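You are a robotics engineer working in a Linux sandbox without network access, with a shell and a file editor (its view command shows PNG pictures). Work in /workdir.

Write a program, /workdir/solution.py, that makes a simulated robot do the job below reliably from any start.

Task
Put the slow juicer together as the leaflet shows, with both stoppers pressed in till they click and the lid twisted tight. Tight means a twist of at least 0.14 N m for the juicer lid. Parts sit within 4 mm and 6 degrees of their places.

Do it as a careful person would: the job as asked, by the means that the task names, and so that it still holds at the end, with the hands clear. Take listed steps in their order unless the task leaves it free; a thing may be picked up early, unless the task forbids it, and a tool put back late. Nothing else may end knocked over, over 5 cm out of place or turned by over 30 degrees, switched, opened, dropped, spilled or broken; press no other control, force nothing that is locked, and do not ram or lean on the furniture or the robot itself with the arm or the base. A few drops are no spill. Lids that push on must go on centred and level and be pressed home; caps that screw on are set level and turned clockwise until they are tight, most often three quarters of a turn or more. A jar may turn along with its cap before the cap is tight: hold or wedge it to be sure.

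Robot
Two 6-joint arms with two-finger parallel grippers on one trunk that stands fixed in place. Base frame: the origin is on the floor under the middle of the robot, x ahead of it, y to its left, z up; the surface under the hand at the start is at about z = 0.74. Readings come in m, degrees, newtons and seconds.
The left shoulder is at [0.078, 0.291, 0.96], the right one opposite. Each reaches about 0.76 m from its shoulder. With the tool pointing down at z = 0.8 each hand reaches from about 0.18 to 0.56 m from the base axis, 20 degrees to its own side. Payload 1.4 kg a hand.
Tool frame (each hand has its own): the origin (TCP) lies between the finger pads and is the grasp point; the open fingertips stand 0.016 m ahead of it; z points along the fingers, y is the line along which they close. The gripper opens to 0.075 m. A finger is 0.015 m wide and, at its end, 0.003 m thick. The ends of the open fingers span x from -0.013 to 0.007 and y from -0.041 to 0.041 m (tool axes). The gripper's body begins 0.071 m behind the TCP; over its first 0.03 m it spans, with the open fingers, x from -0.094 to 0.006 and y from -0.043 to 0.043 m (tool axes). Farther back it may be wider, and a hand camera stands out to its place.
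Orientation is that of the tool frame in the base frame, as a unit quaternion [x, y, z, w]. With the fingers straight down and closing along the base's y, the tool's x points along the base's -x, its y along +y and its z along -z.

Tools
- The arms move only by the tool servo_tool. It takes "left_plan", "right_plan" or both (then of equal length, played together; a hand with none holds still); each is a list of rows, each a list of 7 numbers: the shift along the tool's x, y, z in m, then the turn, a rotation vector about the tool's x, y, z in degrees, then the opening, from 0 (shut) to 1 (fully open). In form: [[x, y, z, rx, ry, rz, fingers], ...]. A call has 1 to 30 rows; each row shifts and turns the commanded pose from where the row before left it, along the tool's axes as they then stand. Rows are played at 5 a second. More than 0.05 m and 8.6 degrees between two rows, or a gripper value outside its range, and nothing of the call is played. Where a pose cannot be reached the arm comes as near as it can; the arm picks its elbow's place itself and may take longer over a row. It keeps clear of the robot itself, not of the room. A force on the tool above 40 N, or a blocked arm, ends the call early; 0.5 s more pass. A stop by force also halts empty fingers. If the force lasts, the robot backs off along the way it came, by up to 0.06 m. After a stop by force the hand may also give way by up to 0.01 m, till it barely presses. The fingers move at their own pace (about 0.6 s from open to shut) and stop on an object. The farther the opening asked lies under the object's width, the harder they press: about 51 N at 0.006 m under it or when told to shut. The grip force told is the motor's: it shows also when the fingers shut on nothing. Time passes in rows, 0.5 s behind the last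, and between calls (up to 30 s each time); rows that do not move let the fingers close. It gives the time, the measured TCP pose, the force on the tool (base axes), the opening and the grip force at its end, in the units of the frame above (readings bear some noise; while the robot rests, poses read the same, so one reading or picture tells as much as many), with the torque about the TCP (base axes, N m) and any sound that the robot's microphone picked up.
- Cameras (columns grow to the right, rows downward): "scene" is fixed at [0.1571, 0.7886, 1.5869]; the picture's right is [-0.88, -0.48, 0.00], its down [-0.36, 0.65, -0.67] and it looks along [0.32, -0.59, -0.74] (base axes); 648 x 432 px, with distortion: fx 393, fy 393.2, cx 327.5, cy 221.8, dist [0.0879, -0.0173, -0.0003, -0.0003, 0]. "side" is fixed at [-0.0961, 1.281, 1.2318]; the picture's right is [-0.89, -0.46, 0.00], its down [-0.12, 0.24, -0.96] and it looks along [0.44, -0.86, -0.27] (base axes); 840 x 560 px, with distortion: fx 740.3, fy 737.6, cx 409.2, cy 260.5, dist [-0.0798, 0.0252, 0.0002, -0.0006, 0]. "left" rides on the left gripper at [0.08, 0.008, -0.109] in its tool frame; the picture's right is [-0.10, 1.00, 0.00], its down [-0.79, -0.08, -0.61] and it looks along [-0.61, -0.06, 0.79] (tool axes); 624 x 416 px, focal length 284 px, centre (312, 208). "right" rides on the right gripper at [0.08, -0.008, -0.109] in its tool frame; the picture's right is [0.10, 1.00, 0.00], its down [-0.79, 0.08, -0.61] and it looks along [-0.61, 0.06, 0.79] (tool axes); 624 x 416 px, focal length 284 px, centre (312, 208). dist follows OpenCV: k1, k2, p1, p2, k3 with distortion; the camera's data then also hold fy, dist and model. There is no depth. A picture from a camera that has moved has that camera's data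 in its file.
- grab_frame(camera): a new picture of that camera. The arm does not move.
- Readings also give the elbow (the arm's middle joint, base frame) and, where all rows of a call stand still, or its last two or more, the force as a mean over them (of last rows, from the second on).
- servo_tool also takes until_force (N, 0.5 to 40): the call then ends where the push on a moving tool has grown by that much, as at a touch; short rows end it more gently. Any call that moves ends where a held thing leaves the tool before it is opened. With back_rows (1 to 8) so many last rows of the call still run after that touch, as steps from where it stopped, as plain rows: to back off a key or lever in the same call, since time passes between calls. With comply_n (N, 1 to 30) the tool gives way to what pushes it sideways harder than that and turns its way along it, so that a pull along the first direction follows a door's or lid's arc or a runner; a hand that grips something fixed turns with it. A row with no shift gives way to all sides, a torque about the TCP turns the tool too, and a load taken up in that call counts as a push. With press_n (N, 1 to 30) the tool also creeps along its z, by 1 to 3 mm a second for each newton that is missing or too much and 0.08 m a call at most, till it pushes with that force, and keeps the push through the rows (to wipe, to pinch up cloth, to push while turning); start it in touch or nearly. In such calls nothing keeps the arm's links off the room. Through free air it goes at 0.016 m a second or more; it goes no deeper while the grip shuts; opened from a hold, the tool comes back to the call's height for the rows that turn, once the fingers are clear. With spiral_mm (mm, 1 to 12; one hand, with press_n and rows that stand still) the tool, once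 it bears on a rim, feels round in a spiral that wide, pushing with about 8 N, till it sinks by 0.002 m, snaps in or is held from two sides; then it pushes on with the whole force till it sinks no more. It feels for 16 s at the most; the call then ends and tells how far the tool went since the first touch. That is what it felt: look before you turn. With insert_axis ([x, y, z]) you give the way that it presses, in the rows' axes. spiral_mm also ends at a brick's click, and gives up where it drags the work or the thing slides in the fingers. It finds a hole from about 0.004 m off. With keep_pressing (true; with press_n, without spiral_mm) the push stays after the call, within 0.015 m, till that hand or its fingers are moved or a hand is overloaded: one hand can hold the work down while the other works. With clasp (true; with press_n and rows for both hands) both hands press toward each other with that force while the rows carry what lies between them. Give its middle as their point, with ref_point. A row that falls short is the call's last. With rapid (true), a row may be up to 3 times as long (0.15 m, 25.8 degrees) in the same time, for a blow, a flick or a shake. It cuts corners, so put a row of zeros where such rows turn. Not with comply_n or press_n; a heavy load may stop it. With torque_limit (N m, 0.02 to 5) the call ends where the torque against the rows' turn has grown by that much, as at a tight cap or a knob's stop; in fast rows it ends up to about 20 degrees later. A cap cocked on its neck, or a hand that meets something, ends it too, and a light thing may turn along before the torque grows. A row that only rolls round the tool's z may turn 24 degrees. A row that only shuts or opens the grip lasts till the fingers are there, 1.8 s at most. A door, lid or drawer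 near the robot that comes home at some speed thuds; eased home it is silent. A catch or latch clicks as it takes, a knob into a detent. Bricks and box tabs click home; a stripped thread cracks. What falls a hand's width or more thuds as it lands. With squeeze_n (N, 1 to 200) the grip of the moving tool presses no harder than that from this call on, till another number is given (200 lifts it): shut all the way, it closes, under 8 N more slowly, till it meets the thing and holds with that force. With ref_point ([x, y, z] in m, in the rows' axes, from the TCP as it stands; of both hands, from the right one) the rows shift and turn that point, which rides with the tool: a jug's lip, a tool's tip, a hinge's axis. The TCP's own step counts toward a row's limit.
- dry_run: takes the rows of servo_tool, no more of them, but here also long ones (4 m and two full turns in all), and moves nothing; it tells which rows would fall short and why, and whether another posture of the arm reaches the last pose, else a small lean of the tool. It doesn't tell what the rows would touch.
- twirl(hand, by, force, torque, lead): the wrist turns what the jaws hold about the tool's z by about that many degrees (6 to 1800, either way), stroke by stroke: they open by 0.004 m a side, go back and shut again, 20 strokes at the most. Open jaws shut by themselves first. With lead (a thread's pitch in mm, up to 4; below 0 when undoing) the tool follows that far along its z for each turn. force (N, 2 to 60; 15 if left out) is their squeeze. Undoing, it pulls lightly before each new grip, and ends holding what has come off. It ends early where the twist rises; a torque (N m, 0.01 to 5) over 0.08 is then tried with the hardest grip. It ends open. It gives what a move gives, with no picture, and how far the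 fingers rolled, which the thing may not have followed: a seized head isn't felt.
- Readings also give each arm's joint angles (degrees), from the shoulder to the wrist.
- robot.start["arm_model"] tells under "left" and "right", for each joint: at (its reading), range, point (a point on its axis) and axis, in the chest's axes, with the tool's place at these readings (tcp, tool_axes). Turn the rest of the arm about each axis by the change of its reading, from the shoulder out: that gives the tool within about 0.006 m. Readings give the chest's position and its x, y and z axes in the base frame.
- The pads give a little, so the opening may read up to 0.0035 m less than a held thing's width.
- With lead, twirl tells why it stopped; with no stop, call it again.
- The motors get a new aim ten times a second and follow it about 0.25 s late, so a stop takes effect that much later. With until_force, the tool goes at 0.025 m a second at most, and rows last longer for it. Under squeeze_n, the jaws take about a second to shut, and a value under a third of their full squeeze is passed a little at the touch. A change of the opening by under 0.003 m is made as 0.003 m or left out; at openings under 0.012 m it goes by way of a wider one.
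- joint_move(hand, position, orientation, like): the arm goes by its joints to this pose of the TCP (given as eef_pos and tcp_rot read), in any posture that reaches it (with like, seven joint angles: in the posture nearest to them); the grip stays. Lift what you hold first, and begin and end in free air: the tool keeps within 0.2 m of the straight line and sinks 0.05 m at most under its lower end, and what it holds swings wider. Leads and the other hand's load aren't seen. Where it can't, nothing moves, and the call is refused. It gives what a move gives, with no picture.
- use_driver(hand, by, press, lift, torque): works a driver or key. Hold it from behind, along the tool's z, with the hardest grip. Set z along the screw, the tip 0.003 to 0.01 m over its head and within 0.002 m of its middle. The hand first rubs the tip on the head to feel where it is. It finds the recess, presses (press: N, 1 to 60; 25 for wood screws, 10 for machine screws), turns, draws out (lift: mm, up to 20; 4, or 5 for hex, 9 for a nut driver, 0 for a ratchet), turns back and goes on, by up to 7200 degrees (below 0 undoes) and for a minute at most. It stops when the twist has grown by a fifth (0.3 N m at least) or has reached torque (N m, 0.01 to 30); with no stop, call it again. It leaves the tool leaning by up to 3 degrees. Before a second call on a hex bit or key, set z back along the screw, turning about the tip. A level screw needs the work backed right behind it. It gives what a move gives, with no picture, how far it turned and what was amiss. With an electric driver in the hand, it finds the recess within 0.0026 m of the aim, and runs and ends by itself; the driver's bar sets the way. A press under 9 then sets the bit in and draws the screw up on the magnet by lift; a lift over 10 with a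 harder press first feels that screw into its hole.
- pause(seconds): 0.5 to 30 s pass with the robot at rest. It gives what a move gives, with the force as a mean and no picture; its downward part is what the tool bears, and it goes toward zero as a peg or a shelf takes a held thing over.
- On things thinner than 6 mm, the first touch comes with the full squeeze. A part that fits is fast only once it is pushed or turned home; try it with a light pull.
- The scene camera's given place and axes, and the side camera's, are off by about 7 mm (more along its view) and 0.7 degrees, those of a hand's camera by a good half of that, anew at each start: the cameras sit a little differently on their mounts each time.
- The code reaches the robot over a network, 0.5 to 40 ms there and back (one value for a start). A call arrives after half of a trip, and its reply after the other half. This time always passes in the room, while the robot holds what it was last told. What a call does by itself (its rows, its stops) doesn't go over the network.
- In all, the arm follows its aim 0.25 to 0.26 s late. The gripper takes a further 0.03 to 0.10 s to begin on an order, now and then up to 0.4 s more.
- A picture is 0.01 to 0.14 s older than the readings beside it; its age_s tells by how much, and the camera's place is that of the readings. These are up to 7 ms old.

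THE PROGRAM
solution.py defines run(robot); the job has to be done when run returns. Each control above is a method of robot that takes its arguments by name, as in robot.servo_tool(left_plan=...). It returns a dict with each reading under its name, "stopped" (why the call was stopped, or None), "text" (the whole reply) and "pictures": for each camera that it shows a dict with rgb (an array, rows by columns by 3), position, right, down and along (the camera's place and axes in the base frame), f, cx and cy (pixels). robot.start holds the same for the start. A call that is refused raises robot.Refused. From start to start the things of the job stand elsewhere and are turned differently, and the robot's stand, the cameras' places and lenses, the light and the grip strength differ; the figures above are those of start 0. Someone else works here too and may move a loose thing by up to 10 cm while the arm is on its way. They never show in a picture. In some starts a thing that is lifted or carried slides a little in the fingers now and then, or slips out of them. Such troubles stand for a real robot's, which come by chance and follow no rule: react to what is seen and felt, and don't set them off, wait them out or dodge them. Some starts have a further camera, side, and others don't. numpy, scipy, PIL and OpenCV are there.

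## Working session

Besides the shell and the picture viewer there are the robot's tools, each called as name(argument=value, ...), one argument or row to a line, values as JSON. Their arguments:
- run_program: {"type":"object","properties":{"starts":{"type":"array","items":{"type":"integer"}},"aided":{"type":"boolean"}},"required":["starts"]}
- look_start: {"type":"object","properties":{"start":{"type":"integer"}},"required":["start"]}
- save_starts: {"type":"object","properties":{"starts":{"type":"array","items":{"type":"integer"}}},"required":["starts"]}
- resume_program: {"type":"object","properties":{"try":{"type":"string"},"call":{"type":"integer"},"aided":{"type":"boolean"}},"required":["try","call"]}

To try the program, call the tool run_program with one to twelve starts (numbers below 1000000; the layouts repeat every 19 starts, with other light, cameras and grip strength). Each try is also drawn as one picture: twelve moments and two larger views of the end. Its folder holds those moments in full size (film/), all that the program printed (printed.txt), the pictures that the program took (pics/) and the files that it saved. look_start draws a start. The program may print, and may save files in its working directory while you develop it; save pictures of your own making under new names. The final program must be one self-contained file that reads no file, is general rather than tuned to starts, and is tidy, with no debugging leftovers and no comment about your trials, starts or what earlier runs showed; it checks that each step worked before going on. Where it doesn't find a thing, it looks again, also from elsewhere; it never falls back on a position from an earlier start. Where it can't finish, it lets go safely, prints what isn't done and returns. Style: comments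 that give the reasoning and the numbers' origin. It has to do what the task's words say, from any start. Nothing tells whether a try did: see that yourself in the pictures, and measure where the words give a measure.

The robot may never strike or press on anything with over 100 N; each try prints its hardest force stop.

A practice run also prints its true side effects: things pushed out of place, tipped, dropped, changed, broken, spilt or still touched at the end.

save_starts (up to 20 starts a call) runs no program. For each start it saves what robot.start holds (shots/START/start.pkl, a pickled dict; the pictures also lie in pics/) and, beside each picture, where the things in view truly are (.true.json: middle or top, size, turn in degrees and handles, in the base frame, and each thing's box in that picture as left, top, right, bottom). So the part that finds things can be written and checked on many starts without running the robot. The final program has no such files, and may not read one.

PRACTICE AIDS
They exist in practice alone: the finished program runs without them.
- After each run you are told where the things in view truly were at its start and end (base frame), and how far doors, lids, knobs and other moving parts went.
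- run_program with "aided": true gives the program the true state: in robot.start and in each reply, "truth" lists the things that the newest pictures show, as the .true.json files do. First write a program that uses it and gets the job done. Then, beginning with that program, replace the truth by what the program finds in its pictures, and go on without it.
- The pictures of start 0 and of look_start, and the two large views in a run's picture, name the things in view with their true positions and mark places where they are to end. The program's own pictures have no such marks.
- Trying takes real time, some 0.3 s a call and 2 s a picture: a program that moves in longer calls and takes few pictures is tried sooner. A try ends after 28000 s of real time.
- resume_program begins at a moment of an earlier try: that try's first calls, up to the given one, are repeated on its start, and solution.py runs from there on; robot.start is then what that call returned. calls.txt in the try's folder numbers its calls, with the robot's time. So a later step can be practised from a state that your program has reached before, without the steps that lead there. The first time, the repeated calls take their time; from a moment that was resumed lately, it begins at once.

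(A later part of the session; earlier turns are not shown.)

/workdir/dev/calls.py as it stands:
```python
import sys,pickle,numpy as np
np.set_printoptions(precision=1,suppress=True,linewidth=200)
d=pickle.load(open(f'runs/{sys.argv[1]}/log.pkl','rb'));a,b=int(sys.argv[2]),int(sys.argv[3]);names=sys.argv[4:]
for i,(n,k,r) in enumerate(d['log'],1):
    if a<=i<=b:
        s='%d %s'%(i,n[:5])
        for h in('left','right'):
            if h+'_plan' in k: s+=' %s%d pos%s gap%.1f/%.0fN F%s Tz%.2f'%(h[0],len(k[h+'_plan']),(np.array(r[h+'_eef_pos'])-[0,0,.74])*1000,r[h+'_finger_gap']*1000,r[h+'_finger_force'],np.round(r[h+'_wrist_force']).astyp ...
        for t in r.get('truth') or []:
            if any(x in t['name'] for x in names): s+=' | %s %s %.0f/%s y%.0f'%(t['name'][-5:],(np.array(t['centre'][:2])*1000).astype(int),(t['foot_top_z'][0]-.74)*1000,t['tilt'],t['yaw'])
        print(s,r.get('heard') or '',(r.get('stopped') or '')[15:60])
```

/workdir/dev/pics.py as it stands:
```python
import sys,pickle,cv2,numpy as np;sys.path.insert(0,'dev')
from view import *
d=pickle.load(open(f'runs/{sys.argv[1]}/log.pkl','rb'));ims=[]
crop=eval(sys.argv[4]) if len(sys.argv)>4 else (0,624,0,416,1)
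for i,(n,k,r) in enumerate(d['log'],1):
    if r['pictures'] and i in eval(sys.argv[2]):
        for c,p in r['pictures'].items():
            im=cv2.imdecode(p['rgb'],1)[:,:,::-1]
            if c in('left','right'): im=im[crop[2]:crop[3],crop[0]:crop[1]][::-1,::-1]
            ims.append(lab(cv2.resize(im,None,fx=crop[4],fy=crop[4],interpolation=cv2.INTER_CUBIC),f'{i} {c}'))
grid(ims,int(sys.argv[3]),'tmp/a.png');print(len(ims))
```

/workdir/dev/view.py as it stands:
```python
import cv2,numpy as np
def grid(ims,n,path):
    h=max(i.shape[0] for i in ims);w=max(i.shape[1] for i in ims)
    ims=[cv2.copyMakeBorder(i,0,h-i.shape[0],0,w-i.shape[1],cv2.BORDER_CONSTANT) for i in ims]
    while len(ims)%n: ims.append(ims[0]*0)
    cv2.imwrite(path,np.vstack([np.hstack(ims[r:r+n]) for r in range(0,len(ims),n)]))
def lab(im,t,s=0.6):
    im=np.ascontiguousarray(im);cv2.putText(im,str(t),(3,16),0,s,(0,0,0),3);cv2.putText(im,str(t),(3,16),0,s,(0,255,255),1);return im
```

run_program(
  starts=[91,77,85,70,73,74],
  aided=true,
)

```text
start 91: the program ran to its end; ended at 884 s after 686 calls; force stops 0; side effects: none; picture: runs/032_start91/film.png
truly, at the start (base frame, m): juicer base middle [0.621, 0.042, 0.818], turned 1.0 degrees; juice cup middle [0.577, -0.338, 0.783], turned -75.0 degrees; pulp cup middle [0.326, -0.199, 0.783], turned -99.0 degrees; cup sieve middle [0.327, -0.054, 0.752], turned 159.0 degrees; juicer bowl middle [0.712, 0.285, 0.769], turned 178.0 degrees; shaft seal middle [0.419, -0.272, 0.744], turned -45.0 degrees; wiper cage middle [0.418, 0.274, 0.773], turned 5.0 degrees; juicing screen middle [0.49, 0.454, 0.779], turned -140.0 degrees; auger middle [0.365, 0.075, 0.784], turned 49.0 degrees; hopper middle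 [0.477, -0.485, 0.762], turned 124.0 degrees; pusher middle [0.492, -0.369, 0.788], turned 129.0 degrees; spout stopper middle [0.376, -0.394, 0.75], turned 72.0 degrees; spout stopper middle [0.353, -0.345, 0.75], turned 106.0 degrees; juicer lid middle [0.478, -0.131, 0.792], turned 97.0 degrees
truly, at the end (base frame, m): juicer base middle [0.487, 0.062, 0.818], turned -1.0 degrees; juice cup middle [0.587, 0.059, 0.795], turned 14.0 degrees; pulp cup middle [0.391, 0.065, 0.795], turned -71.0 degrees; cup sieve middle [0.588, 0.059, 0.836], turned -165.0 degrees; juicer bowl middle [0.486, 0.062, 0.894], turned -2.0 degrees; wiper cage middle [0.487, 0.062, 0.902], turned -3.0 degrees; juicing screen middle [0.487, 0.061, 0.908], turned 149.0 degrees; auger middle [0.488, 0.062, 0.921], turned 56.0 degrees; hopper middle [0.486, 0.062, 1.027], turned -162.0 degrees; pusher middle [0.486, 0.062, 1.019], turned 177.0 degrees; spout stopper middle [0.566, 0.059, 0.896], turned 180.0 degrees; spout stopper middle [0.406, 0.066, 0.896], turned 168.0 degrees; juicer lid middle [0.486, 0.062, 0.967], turned -66.0 degrees
aug? <pulled 109 [487.1 57.3]> pulcup juicup? juicup sie bow? bow sea cag scr aug [442 a part has slipped out of the fingers] <sought 458 pulp stopper> [460 the pulp stopper isn't where it was] (pul+) pulsto juisto? juisto lid hop pus
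OFF pulp cup[2.6 1.3 0. ] t0 y0; stopper[-1.2  2.6  0. ] t0 y0 | calls 686 real 1354 cpu 142

start 77: the program ran to its end; ended at 1069 s after 530 calls; force stops 1, the hardest at 45 N; side effects: none; picture: runs/032_start77/film.png
truly, at the start (base frame, m): juicer base middle [0.55, 0.101, 0.818], turned 5.0 degrees; juice cup middle [0.422, -0.285, 0.783], turned -109.0 degrees; pulp cup middle [0.383, 0.234, 0.783], turned 15.0 degrees; cup sieve middle [0.35, 0.155, 0.752], turned -90.0 degrees; juicer bowl middle [0.602, 0.351, 0.769], turned -140.0 degrees; shaft seal middle [0.329, -0.094, 0.744], turned -48.0 degrees; wiper cage middle [0.407, 0.432, 0.773], turned -82.0 degrees; juicing screen middle [0.414, 0.619, 0.779], turned 107.0 degrees; auger middle [0.42, -0.039, 0.784], turned -65.0 degrees; hopper middle [0.631, -0.296, 0.762], turned 136.0 degrees; pusher middle [0.418, -0.127, 0.788], turned -78.0 degrees; spout stopper middle [0.351, 0.094, 0.75], turned -50.0 degrees; spout stopper middle [0.336, -0.148, 0.75], turned 129.0 degrees; juicer lid middle [0.622, -0.065, 0.792], turned -91.0 degrees
truly, at the end (base frame, m): juicer base middle [0.533, 0.105, 0.818], turned 2.0 degrees; juice cup middle [0.63, 0.109, 0.795], turned -31.0 degrees; pulp cup middle [0.437, 0.101, 0.795], turned -2.0 degrees; cup sieve middle [0.51, -0.165, 0.752], turned -140.0 degrees; juicer bowl middle [0.602, 0.351, 0.769], turned -140.0 degrees; shaft seal middle [0.329, -0.094, 0.744], turned -48.0 degrees; wiper cage middle [0.407, 0.432, 0.773], turned -82.0 degrees; juicing screen middle [0.414, 0.619, 0.779], turned 107.0 degrees; auger middle [0.42, -0.039, 0.784], turned -65.0 degrees; hopper middle [0.631, -0.296, 0.762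], turned 136.0 degrees; pusher middle [0.418, -0.127, 0.788], turned -78.0 degrees; spout stopper middle [0.351, 0.094, 0.75], turned -50.0 degrees; spout stopper middle [0.336, -0.148, 0.75], turned 129.0 degrees; juicer lid middle [0.622, -0.065, 0.792], turned -91.0 degrees
Giving up, as the juice cup doesn't get into its place. Not done: juice cup, sieve, bowl, seal, cage, screen, auger, pulp stopper, juice stopper, lid, hopper, pusher
sie? <pulled 98 [525.2 109.9]> pulcup juicup? x x [197 stopped in row 4 (left hand): the force on the tool passed i] [197 there is no place to put the juice cup down] x <sought 270 juice cup> [283 the left hand doesn't get to the juice cup] [287 the left hand can't reach that far] [301 the fingers have missed the juice cup] (jui-) <sought 367 juice cup> [369 the juice cup isn't where it was] (jui-) <sought 444 juice cup> [444 no hand can take the juice cup to its place] (jui-) [455 the juice cup isn't where it was] (jui-) <sought 529 juice cup> [529 no hand can take the juice cup to its place] [529 the juice cup doesn't get into its place]
OFF sieve[-131. -269.  -84.] t0 y0; bowl[  77.5  243.4 -125. ] t0 y-142; seal[-210.8 -191.8 -129. ] t0 y0 | calls 530 real 1353 cpu 480

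start 85: the program ran to its end; ended at 679 s after 534 calls; force stops 0; side effects: none; picture: runs/032_start85/film.png
truly, at the start (base frame, m): juicer base middle [0.57, -0.01, 0.818], turned -90.0 degrees; juice cup middle [0.56, -0.396, 0.783], turned -105.0 degrees; pulp cup middle [0.751, 0.002, 0.783], turned 51.0 degrees; cup sieve middle [0.416, 0.004, 0.752], turned 71.0 degrees; juicer bowl middle [0.739, 0.33, 0.769], turned 42.0 degrees; shaft seal middle [0.402, -0.34, 0.744], turned -1.0 degrees; wiper cage middle [0.429, 0.241, 0.773], turned -107.0 degrees; juicing screen middle [0.451, 0.371, 0.779], turned -80.0 degrees; auger middle [0.418, -0.12, 0.784], turned 9.0 degrees; hopper middle [0.414, -0.235, 0.762], turned -35.0 degrees; pusher middle [0.369, -0.404, 0.788], turned 49.0 degrees; spout stopper middle [0.454, -0.407, 0.75], turned 59.0 degrees; spout stopper middle [0.539, -0.256, 0.75], turned -150.0 degrees; juicer lid middle [0.656, -0.27, 0.792], turned -6.0 degrees
truly, at the end (base frame, m): juicer base middle [0.57, -0.01, 0.818], turned -90.0 degrees; juice cup middle [0.57, -0.107, 0.795], turned -48.0 degrees; pulp cup middle [0.57, 0.089, 0.795], turned -7.0 degrees; cup sieve middle [0.569, -0.107, 0.836], turned 80.0 degrees; juicer bowl middle [0.57, -0.01, 0.894], turned -91.0 degrees; wiper cage middle [0.57, -0.01, 0.902], turned -91.0 degrees; juicing screen middle [0.57, -0.011, 0.908], turned -124.0 degrees; auger middle [0.57, -0.01, 0.921], turned -22.0 degrees; hopper middle [0.57, -0.01, 1.027], turned -31.0 degrees; pusher middle [0.571, -0.01, 1.019], turned 135.0 degrees; spout stopper middle [0.569, -0.09, 0.896], turned 89.0 degrees; spout stopper middle [0.572, 0.07, 0.896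], turned -170.0 degrees; juicer lid middle [0.57, -0.01, 0.967], turned -156.0 degrees
pulcup juicup sie bow? bow sea cag scr aug pulsto juisto lid hop pus
all seated | calls 534 real 1195 cpu 99

start 70: the program ran to its end; ended at 279 s after 189 calls; force stops 0; side effects: none; picture: runs/032_start70/film.png
truly, at the start (base frame, m): juicer base middle [0.57, -0.01, 0.818], turned -90.0 degrees; juice cup middle [0.473, -0.426, 0.783], turned -97.0 degrees; pulp cup middle [0.355, 0.111, 0.783], turned -87.0 degrees; cup sieve middle [0.427, -0.126, 0.752], turned -100.0 degrees; juicer bowl middle [0.807, 0.211, 0.769], turned 78.0 degrees; shaft seal middle [0.684, -0.133, 0.744], turned -140.0 degrees; wiper cage middle [0.482, 0.232, 0.773], turned 115.0 degrees; juicing screen middle [0.406, 0.391, 0.779], turned 70.0 degrees; auger middle [0.354, -0.284, 0.784], turned -87.0 degrees; hopper middle [0.63, -0.432, 0.762], turned 108.0 degrees; pusher middle [0.387, -0.418, 0.788], turned -179.0 degrees; spout stopper middle [0.336, -0.122, 0.75], turned -151.0 degrees; spout stopper middle [0.359, 0.018, 0.75], turned 104.0 degrees; juicer lid middle [0.527, -0.26, 0.792], turned -170.0 degrees
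truly, at the end (base frame, m): juicer base middle [0.57, -0.01, 0.818], turned -90.0 degrees; juice cup middle [0.571, -0.109, 0.795], turned -27.0 degrees; pulp cup middle [0.569, 0.087, 0.795], turned -107.0 degrees; cup sieve middle [0.572, -0.108, 0.836], turned -91.0 degrees; juicer bowl middle [0.571, -0.01, 0.894], turned -90.0 degrees; shaft seal middle [0.684, -0.133, 0.744], turned -140.0 degrees; wiper cage middle [0.482, 0.232, 0.773], turned 115.0 degrees; juicing screen middle [0.406, 0.391, 0.779], turned 70.0 degrees; auger middle [0.354, -0.284, 0.784], turned -87.0 degrees; hopper middle [0.63, -0.432, 0.762], turned 108.0 degrees; pusher middle [0.387, -0.418, 0.788], turned -179.0 degrees; spout stopper middle [0.336, -0.122, 0.75], turned -151.0 degrees; spout stopper middle [0.359, 0.018, 0.75], turned 104.0 degrees; juicer lid middle [0.527, -0.26, 0.792], turned -170.0 degrees
Giving up, as the seal doesn't get into its place. Not done: seal, cage, screen, auger, pulp stopper, juice stopper, lid, hopper, pusher
pulcup juicup sie (cag-) bow? bow [188 no hand can take the seal to its place] [188 the seal doesn't get into its place]
OFF seal[ 123.  114. -129.] t0 y0; cage[-242.  -88. -129.] t0 y25; screen[-401. -164. -129.] t0 y0 | calls 189 real 474 cpu 166

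start 73: the program ran to its end; ended at 897 s after 724 calls; force stops 0; side effects: none; picture: runs/032_start73/film.png
truly, at the start (base frame, m): juicer base middle [0.583, 0.209, 0.818], turned 116.0 degrees; juice cup middle [0.268, -0.335, 0.783], turned -148.0 degrees; pulp cup middle [0.351, 0.226, 0.783], turned -70.0 degrees; cup sieve middle [0.262, 0.163, 0.752], turned 82.0 degrees; juicer bowl middle [0.623, 0.468, 0.769], turned 154.0 degrees; shaft seal middle [0.294, 0.09, 0.744], turned -56.0 degrees; wiper cage middle [0.326, 0.377, 0.773], turned -5.0 degrees; juicing screen middle [0.311, 0.542, 0.779], turned -179.0 degrees; auger middle [0.37, 0.022, 0.784], turned 108.0 degrees; hopper middle [0.453, -0.31, 0.762], turned -52.0 degrees; pusher middle [0.259, -0.014, 0.788], turned 37.0 degrees; spout stopper middle [0.342, -0.217, 0.75], turned -1.0 degrees; spout stopper middle [0.301, -0.172, 0.75], turned -12.0 degrees; juicer lid middle [0.503, -0.12, 0.792], turned 125.0 degrees
truly, at the end (base frame, m): juicer base middle [0.583, 0.209, 0.818], turned 116.0 degrees; juice cup middle [0.542, 0.297, 0.795], turned -83.0 degrees; pulp cup middle [0.626, 0.121, 0.795], turned -74.0 degrees; cup sieve middle [0.541, 0.297, 0.836], turned 118.0 degrees; juicer bowl middle [0.584, 0.207, 0.894], turned 114.0 degrees; wiper cage middle [0.584, 0.208, 0.902], turned -64.0 degrees; juicing screen middle [0.584, 0.208, 0.908], turned 104.0 degrees; auger middle [0.583, 0.209, 0.921], turned 123.0 degrees; hopper middle [0.583, 0.207, 1.027], turned 14.0 degrees; pusher middle [0.584, 0.207, 1.019], turned 103.0 degrees; spout stopper middle [0.55, 0.28, 0.896], turned 51.0 degrees; spout stopper middle [0.617, 0.135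, 0.896], turned 64.0 degrees; juicer lid middle [0.584, 0.207, 0.967], turned -21.0 degrees
pulcup juicup sie bow sea cag scr aug pulsto x x x x x x x [516 the juice stopper doesn't go down] juisto? juisto lid hop? hop pus
all seated | calls 724 real 1892 cpu 120

start 74: the program ran to its end; ended at 658 s after 515 calls; force stops 0; side effects: none; picture: runs/032_start74/film.png
truly, at the start (base frame, m): juicer base middle [0.472, -0.052, 0.818], turned -91.0 degrees; juice cup middle [0.389, -0.398, 0.783], turned -179.0 degrees; pulp cup middle [0.266, 0.02, 0.783], turned 123.0 degrees; cup sieve middle [0.322, -0.083, 0.752], turned 80.0 degrees; juicer bowl middle [0.663, 0.227, 0.769], turned 120.0 degrees; shaft seal middle [0.61, -0.133, 0.744], turned -36.0 degrees; wiper cage middle [0.379, 0.223, 0.773], turned -8.0 degrees; juicing screen middle [0.445, 0.359, 0.779], turned 29.0 degrees; auger middle [0.344, -0.168, 0.784], turned -10.0 degrees; hopper middle [0.625, -0.541, 0.762], turned -69.0 degrees; pusher middle [0.476, -0.496, 0.788], turned -47.0 degrees; spout stopper middle [0.323, -0.439, 0.75], turned -101.0 degrees; spout stopper middle [0.372, -0.315, 0.75], turned 73.0 degrees; juicer lid middle [0.566, -0.343, 0.792], turned -73.0 degrees
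truly, at the end (base frame, m): juicer base middle [0.472, -0.052, 0.818], turned -91.0 degrees; juice cup middle [0.471, -0.15, 0.795], turned -111.0 degrees; pulp cup middle [0.475, 0.044, 0.795], turned 131.0 degrees; cup sieve middle [0.47, -0.151, 0.836], turned 59.0 degrees; juicer bowl middle [0.472, -0.053, 0.894], turned -92.0 degrees; wiper cage middle [0.471, -0.053, 0.902], turned -92.0 degrees; juicing screen middle [0.472, -0.054, 0.908], turned -16.0 degrees; auger middle [0.472, -0.052, 0.921], turned -26.0 degrees; hopper middle [0.472, -0.053, 1.027], turned -12.0 degrees; pusher middle [0.472, -0.052, 1.019], turned 11.0 degrees; spout stopper middle [0.468, -0.133, 0.896], turned -64.0 degrees; juicer lid middle [0.472, -0.053, 0.967], turned 133.0 degrees
pulcup juicup sie bow? bow sea cag scr aug pulsto juisto lid hop pus
OFF pulp cup[2.6 1.3 0. ] t0 y0; stopper[ 1.2 -2.6  0. ] t0 y0 | calls 515 real 1127 cpu 109
```

```bash
cd /workdir; sed -n '/draw side/,$p' runs/032_start77/trace.txt | grep -v "at\[" | head -64 | cut -c1-150
```

```text
== 38 draw side -1 [-0.9  0.3 -0. ] 3 ['sieve'] over11
== 38 sieve right aside cost0.2 [ 500. -160.]
  descend 63 True aside [0. 0.] F [0. 0. 4.]
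  moved 67 sieve False
    look 69 q0.55 n309 j1 L1  err[0 0 0] foot0 tilt0 gap20.1
    look 73 q0.49 n268 j1 L1  err[0 0 0] foot0 tilt0 gap20.1
    look 76 q0.42 n203 j1 L1  err[0 0 0] foot0 tilt0 gap20.1
    look 90 q0.56 n307 j1 L1  err[0 0 0] foot0 tilt0 gap19.8
  pulled 98 [525.2 109.9] 2 over-4 [[0.533, 0.105, 0.818], 2.0]
== 98 pulp cup left tilt30 cost1.2 
    held 114 q0.55 n104 j2 L1  off[-0.6 -0.9 18.4] lean0 err[-1  0 -2] foot31 tilt0 gap54.9
    held 119 q0.52 n101 j0 L1  off[-0.1 -0.7 11.6] lean0 err[-1  0 -1] foot24 tilt1 gap54.9
    held 123 q0.53 n85 j0 L1  off[ 0.6 -0.3 -0.6] lean0 err[-1  0 -2] foot12 tilt0 gap54.9
  descend 123 True aside [0. 0.] F [ 1. -2.  2.]
    seen 127 q0.65 n107 j0 L1  off[ 1.3 -0.1 -0.4] lean0 err[-1  0 -1] foot12 tilt0
  moved 127 pulp cup True
== 127 juice cup right tilt25 cost6.5 via [340.  20.]
  descend 152 True aside [0. 0.] F [0. 1. 5.]
  moved 156 juice cup False
== 156 juice cup left tilt30 cost3.5 
    held 173 q0.55 n12 j19 L1  off[-0.3 -0.9 18.6] lean1 err[10  5  1] foot28 tilt1 gap55.9
    held 179 q0.46 n17 j6 L7  off[ 4.6 -6.8 35.6] lean8 err[18 -7 24] foot22 tilt1 gap55.9
    held 185 q0.38 n8 j1 L1  off[10.8 -4.5 29. ] lean4 err[15 -8 21] foot12 tilt14 gap55.1
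  descend 185 False aside [0. 0.] F [-4.  1.  4.]
    held 189 q0.00 n0 j-1 L7  off[11.  -4.5 26. ] lean5 err[15 -9 18] foot12 tilt14 gap55.1
    held 195 q0.60 n5 j3 L3  off[12.9 -2.3 31.6] lean2 err[ 17 -11  18] foot19 tilt14 gap54.9
  descend 195 False aside [0. 0.] F [ 8. -1. 17.]
   [197] stopped in row 4 (left hand): the force on the tool passed its limit at 45 N (the readings 
  !! 197 bring Trouble stopped in row 4 (left hand): the force on the tool passed its limit at 45 N (the readings are from after the stop); the comman
  !! 197 plan_way_out NoWay there is no place to put the juice cup down
    held 200 q0.71 n22 j16 L1  off[25.  -7.8 68.5] lean14 err[  8 -11  13] foot53 tilt23 gap54.9
  descend 200 False aside [0 0] F [-2.  6. 31.]
  sought 270 juice cup  off[9.3 2.1 5.5] lean21 err[-3 -5  2] foot12 tilt0 lean21
  relocated 270 juice cup  off[9.3 2.1 5.5] lean21 err[-3 -5  2] foot12 tilt0
== 270 juice cup left tilt27 cost7.4 
    look 273 q0.37 n59 j18 L1  off[9.  3.6 4.9] lean21 err[-3 -3  1] foot12 tilt0 gap13.1
    look 277 q0.37 n53 j17 L1  off[8.4 3.9 4.8] lean21 err[-4 -3  1] foot12 tilt0 gap13.1
    look 280 q0.38 n49 j10 L1  off[5.7 3.5 4.1] lean22 err[-8 -3  0] foot12 tilt0 gap13.1
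  !! 283 take Trouble the left hand doesn't get to the juice cup
== 283 juice cup left tilt44 cost7.7 
    look 285 q0.43 n65 j19 L3  off[5.3 0.2 8.9] lean15 err[ 0 -9  7] foot12 tilt0 gap13.1
  !! 287 take NoWay the left hand can't reach that far
== 287 juice cup left tilt44 cost7.0 
    look 289 q0.36 n50 j7 L3  off[ 1.4 -0.5 12.2] lean16 err[ -1 -12  10] foot12 tilt0 gap13.1
    look 293 q0.37 n59 j4 L1  off[ 1.5 -0.8 11.8] lean16 err[ -1 -12   9] foot12 tilt0 gap13.1
    look 296 q0.39 n64 j6 L1  off[ 1.   0.1 11.8] lean16 err[ -1 -12   9] foot12 tilt0 gap13.1
  !! 301 take Lost the fingers have missed the juice cup
  spotted 305 juice cup False 0  off[ 1.   0.1 11.8] lean16 err[ -1 -12   9] foot12 tilt0
== 367 juice cup left tilt54 cost15.8 via [340.  20.]
  !! 369 confirm Lost the juice cup isn't where it was
== 444 juice cup left tilt30 costinf 
  !! 444 take NoWay no hand can take the juice cup to its place
== 444 juice cup left tilt62 cost21.1 via [480. -80.]
  !! 455 confirm Lost the juice cup isn't where it was
== 529 juice cup left tilt28 costinf 
  !! 529 take NoWay no hand can take the juice cup to its place
== 529 juice cup left tilt31 costinf 
  !! 529 take NoWay no hand can take the juice cup to its place
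== 529 juice cup left tilt28 costinf 
  !! 529 take NoWay no hand can take the juice cup to its place
== 529 juice cup left tilt28 costinf 
  !! 529 take NoWay no hand can take the juice cup to its place
  !! 529 persist Trouble the juice cup doesn't get into its place
```

```bash
cd /workdir; sed -n '/== .* juice stopper/,/== .* lid/p' runs/032_start73/trace.txt | grep -v "    look" | cut -c1-140 | head -60; grep -A3 "== .* seal" runs/032_start70/trace.txt | head -3
```

```text
== 328 juice stopper left tilt30 cost1.0 
    held 341 q0.49 n30 j1 L1  at[ 338. -217.   37.] err[-2 -2 -1] foot37 tilt0 gap21.7
    held 343 q0.59 n32 j1 L1  off[-1.3 -1.5 21.9] lean0 err[ 3  1 -3] foot169 tilt1 gap22.7
    held 348 q0.57 n31 j0 L1  off[-0.5 -0.5 13.9] lean0 err[ 3  1 -3] foot161 tilt1 gap22.7
    held 352 q0.53 n22 j0 L1  off[1.6 0.8 1.8] lean0 err[ 3  0 -3] foot149 tilt1 gap22.7
  descend 352 True aside [0. 0.] F [2. 0. 0.]
  finished 358 False  off[ 0.6 -8.7 -6.5] lean1 err[ 1 -6 -8] foot147 tilt1 F [-5.  9. 23.] T [3.7 1.5 0.2]
    held 361 q0.57 n31 j0 L1  off[ 0.8  0.1 11.3] lean1 err[ 2  2 -3] foot160 tilt1 gap22.7
    held 366 q0.47 n23 j1 L1  off[1.4 1.2 3.4] lean1 err[ 3  2 -3] foot151 tilt2 gap22.7
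  descend 366 True aside [0. 0.] F [-2. -1.  1.]
  finished 372 False  off[-0.6 -7.5 -6.1] lean1 err[ 1 -5 -8] foot147 tilt1 F [-3.  8. 23.] T [3.6 1.5 0.8]
    held 375 q0.57 n31 j0 L1  off[ 1.6 -0.9 12.5] lean0 err[ 3  2 -3] foot161 tilt1 gap22.7
    held 379 q0.49 n22 j0 L1  off[ 2.2 -0.1  2.3] lean0 err[ 3  2 -3] foot150 tilt2 gap22.7
  descend 379 True aside [1.8 0. ] F [ 2. -0.  3.]
  finished 385 False  off[ 0.5 -7.4 -5.9] lean1 err[ 1 -5 -8] foot147 tilt2 F [-4.  9. 23.] T [3.4 1.4 0.8]
    held 388 q0.56 n33 j0 L1  off[-1.3 -0.1 12.7] lean0 err[ 3  2 -3] foot161 tilt1 gap22.7
    held 392 q0.48 n23 j1 L1  off[-1.5  1.6  4.5] lean0 err[ 3  2 -3] foot153 tilt2 gap22.7
  descend 392 True aside [-1.5  1.1] F [ 2. -0.  7.]
  finished 398 False  off[ 0.1 -7.7 -6.1] lean1 err[ 2 -5 -8] foot147 tilt2 F [-5.  8. 23.] T [4.9 0.9 1.4]
    held 401 q0.56 n33 j1 L1  off[ 0.2 -1.4 10.9] lean0 err[ 3  2 -3] foot159 tilt1 gap22.7
    held 406 q0.53 n23 j0 L1  off[ 0.9 -1.1  2.2] lean0 err[ 3  2 -2] foot150 tilt2 gap22.7
  descend 406 True aside [ 0.6 -1.7] F [1. 1. 1.]
  finished 412 False  off[ 0.3 -6.8 -5.5] lean1 err[ 2 -5 -7] foot147 tilt2 F [-2.  9. 22.] T [3.5 1.7 0.3]
    held 415 q0.56 n33 j0 L1  off[ 0.1  0.2 13.1] lean1 err[ 2  1 -3] foot161 tilt1 gap22.7
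    held 419 q0.48 n23 j1 L1  off[1.4 1.  2.8] lean1 err[ 3  2 -3] foot150 tilt2 gap22.7
  descend 419 True aside [0.6 1.7] F [ 2. -2.  1.]
  finished 425 False  off[ 0.5 -8.4 -6. ] lean1 err[ 2 -6 -8] foot147 tilt2 F [-4.  8. 22.] T [3.2 1.1 0.5]
    held 428 q0.58 n34 j0 L1  off[-1.3 -0.8 11.8] lean0 err[ 3  2 -3] foot159 tilt2 gap22.7
    held 432 q0.49 n23 j0 L1  off[-0.5 -0.6  3.6] lean1 err[ 3  1 -3] foot151 tilt2 gap22.7
  descend 432 True aside [-1.5 -1.1] F [1. 1. 1.]
  finished 438 False  off[-0.3 -8.  -6.1] lean1 err[ 1 -6 -8] foot147 tilt2 F [-3.  8. 22.] T [4.2 1.  1. ]
    held 441 q0.55 n34 j0 L1  off[ 1.6 -0.2 14.1] lean0 err[ 2  2 -4] foot163 tilt2 gap22.7
    held 445 q0.54 n33 j1 L1  off[ 5.4 -0.   4.4] lean1 err[ 3  2 -3] foot152 tilt2 gap22.7
  descend 445 True aside [3.6 0. ] F [ 0. -1.  6.]
  finished 451 False  off[ 2.5 -8.  -3.9] lean2 err[  0  -6 -12] foot152 tilt4 F [-5.  9. 24.] T [ 1.9 -0.9  0.9]
    held 454 q0.56 n34 j0 L1  off[ 1.   3.1 11.7] lean1 err[ 2  2 -3] foot159 tilt2 gap22.7
    held 458 q0.52 n27 j1 L1  off[0.7 3.8 4.6] lean1 err[ 3  2 -3] foot152 tilt2 gap22.7
  descend 458 False aside [0.6 3.5] F [ 0. -1.  6.]
    held 461 q0.57 n34 j0 L1  off[-2.6  2.5  9.9] lean0 err[ 3  1 -3] foot157 tilt2 gap22.7
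    held 465 q0.51 n27 j1 L1  off[-4.8  0.9  4.8] lean0 err[ 3  2 -3] foot152 tilt2 gap22.7
  descend 465 False aside [-3.4  1.2] F [-0. -0.  7.]
    held 468 q0.56 n34 j0 L1  off[-1.6 -2.4 11. ] lean0 err[ 3  1 -3] foot158 tilt2 gap22.7
    held 473 q0.48 n25 j0 L1  off[-1.5 -3.7  4.9] lean0 err[ 3  1 -3] foot153 tilt2 gap22.7
  descend 473 False aside [-1.8 -3.1] F [1. 0. 7.]
    held 476 q0.55 n34 j0 L1  off[ 1.9 -4.9 12.1] lean1 err[ 2  2 -3] foot160 tilt2 gap22.7
    held 480 q0.49 n29 j0 L1  off[ 2.8 -2.6  4.8] lean1 err[ 2  1 -3] foot152 tilt3 gap22.7
  descend 480 False aside [ 2.8 -2.3] F [ 0. -0.  6.]
    held 483 q0.56 n34 j0 L1  off[ 3.3  1.6 10.9] lean1 err[ 3  2 -3] foot158 tilt2 gap22.7
    held 487 q0.51 n25 j1 L1  off[3.4 2.1 3.2] lean1 err[ 3  1 -2] foot151 tilt3 gap22.7
  descend 487 True aside [2.8 2.3] F [-1. -1.  2.]
  finished 493 False  off[ 0.6 -7.9 -5.6] lean1 err[ 0 -6 -7] foot146 tilt3 F [-3.  9. 23.] T [4.6 1.7 0.7]
    held 496 q0.56 n34 j0 L1  off[-1.5  2.  11.1] lean1 err[ 2  2 -3] foot158 tilt2 gap22.7
    held 500 q0.50 n27 j0 L1  off[-1.3  3.5  5. ] lean1 err[ 3  1 -3] foot152 tilt3 gap22.7
  descend 500 False aside [-1.8  3.1] F [-1.  0.  7.]
    held 503 q0.57 n34 j0 L1  off[-4.3  0.9 10.1] lean0 err[ 2  2 -4] foot158 tilt2 gap22.7
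    held 508 q0.46 n25 j0 L1  off[-1.9 -1.9  5.1] lean1 err[ 2  1 -3] foot152 tilt3 gap22.7
  descend 508 False aside [-3.4 -1.2] F [ 0. -0.  4.]
    held 511 q0.57 n34 j0 L1  off[ 0.6 -3.4 11.3] lean1 err[ 2  1 -2] foot159 tilt2 gap22.7
    held 515 q0.49 n27 j0 L1  off[ 0.4 -4.2  4.9] lean1 err[ 3  2 -3] foot152 tilt3 gap22.7
  descend 515 False aside [ 0.6 -3.5] F [-1. -0. 10.]
== 188 seal left tilt30 costinf 
  !! 188 take NoWay no hand can take the seal to its place
== 188 seal left tilt28 costinf 
```

```bash
cd /workdir; sed -n '/== .* juice stopper/,/== .* lid/p' runs/032_start73/trace.txt | grep -v "    look" | cut -c1-140 | tail -9; grep -h "finished" runs/032_start73/trace.txt | sed -n '3p'; python3 dev/calls.py 032_start73 352 358 | cut -c1-120; sed -n '/== 156/,/held 179/p' runs/032_start77/trace.txt | cut -c1-130; python3 dev/pics.py 032_start77 "[171,173,179,185]" 2 "(0,624,0,416,1)"
```

```text
    held 547 q0.42 n38 j1 L1  at[338.  20.  39.] err[-1  0 -1] foot39 tilt0 gap21.7
    held 549 q0.42 n39 j1 L1  off[-0.4 -1.4 21.7] lean1 err[ 1  0 -1] foot168 tilt1 gap22.5
    held 554 q0.40 n40 j1 L1  off[ 0.4 -1.1 13.1] lean1 err[ 2  1 -2] foot159 tilt1 gap22.7
    held 558 q0.79 n26 j1 L0S  off[1.7 0.1 2.9] lean1 err[ 2  1 -2] foot149 tilt2 gap22.7
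  descend 558 True aside [0. 0.] F [ 1. -1.  0.]
   [562]  {'heard': 'snap'}
  finished 562 True  off[-1.6 -6.3 -4.9] lean1 err[-1 -4 -6] foot146 tilt1 F [-0.  5. 14.] T [2.  0.4 0.6]
  moved 565 juice stopper True
== 565 lid left tilt55 cost3.4 
  finished 325 True  off[-2.9  7.  -5.9] lean2 err[-2  6 -7] foot146 tilt0 F [ 1. -4. 10.] T [-2.4 -2.1 -0.9]
352 grab_  
353 servo l8 pos[546.4 275.  175. ] gap22.7/39N F[-3  2  2] Tz0.08  
354 servo l7 pos[545.9 274.7 173.7] gap22.7/38N F[-3  3  6] Tz0.02  
355 servo l5 pos[545.7 274.5 172.1] gap22.7/39N F[-4  4 10] Tz0.06  
356 servo l5 pos[545.4 273.5 171.6] gap22.7/38N F[-4  5 14] Tz0.03  
357 servo l5 pos[545.3 273.2 170.5] gap22.7/39N F[-4  6 19] Tz0.04  
358 servo l6 pos[544.6 272.2 168.6] gap22.7/38N F[-5  9 23] Tz0.02  
== 156 juice cup left tilt30 cost3.5 
    look 159 q0.74 n71 j1 L1  at[341.  22.   0.] err[-1  0 -2] foot0 tilt0 gap74.9
    look 163 q0.73 n79 j2 L1  at[341.  22.   0.] err[-1  0 -2] foot0 tilt0 gap74.9
    look 166 q0.69 n88 j1 L1  at[341.  22.   0.] err[-1  0 -2] foot0 tilt0 gap74.9
    held 170 q0.64 n72 j2 L1  at[342.  22.  39.] err[ 0  0 -1] foot38 tilt0 gap55.9
    held 173 q0.55 n12 j19 L1  off[-0.3 -0.9 18.6] lean1 err[10  5  1] foot28 tilt1 gap55.9
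    held 179 q0.46 n17 j6 L7  off[ 4.6 -6.8 35.6] lean8 err[18 -7 24] foot22 tilt1 gap55.9
3
```

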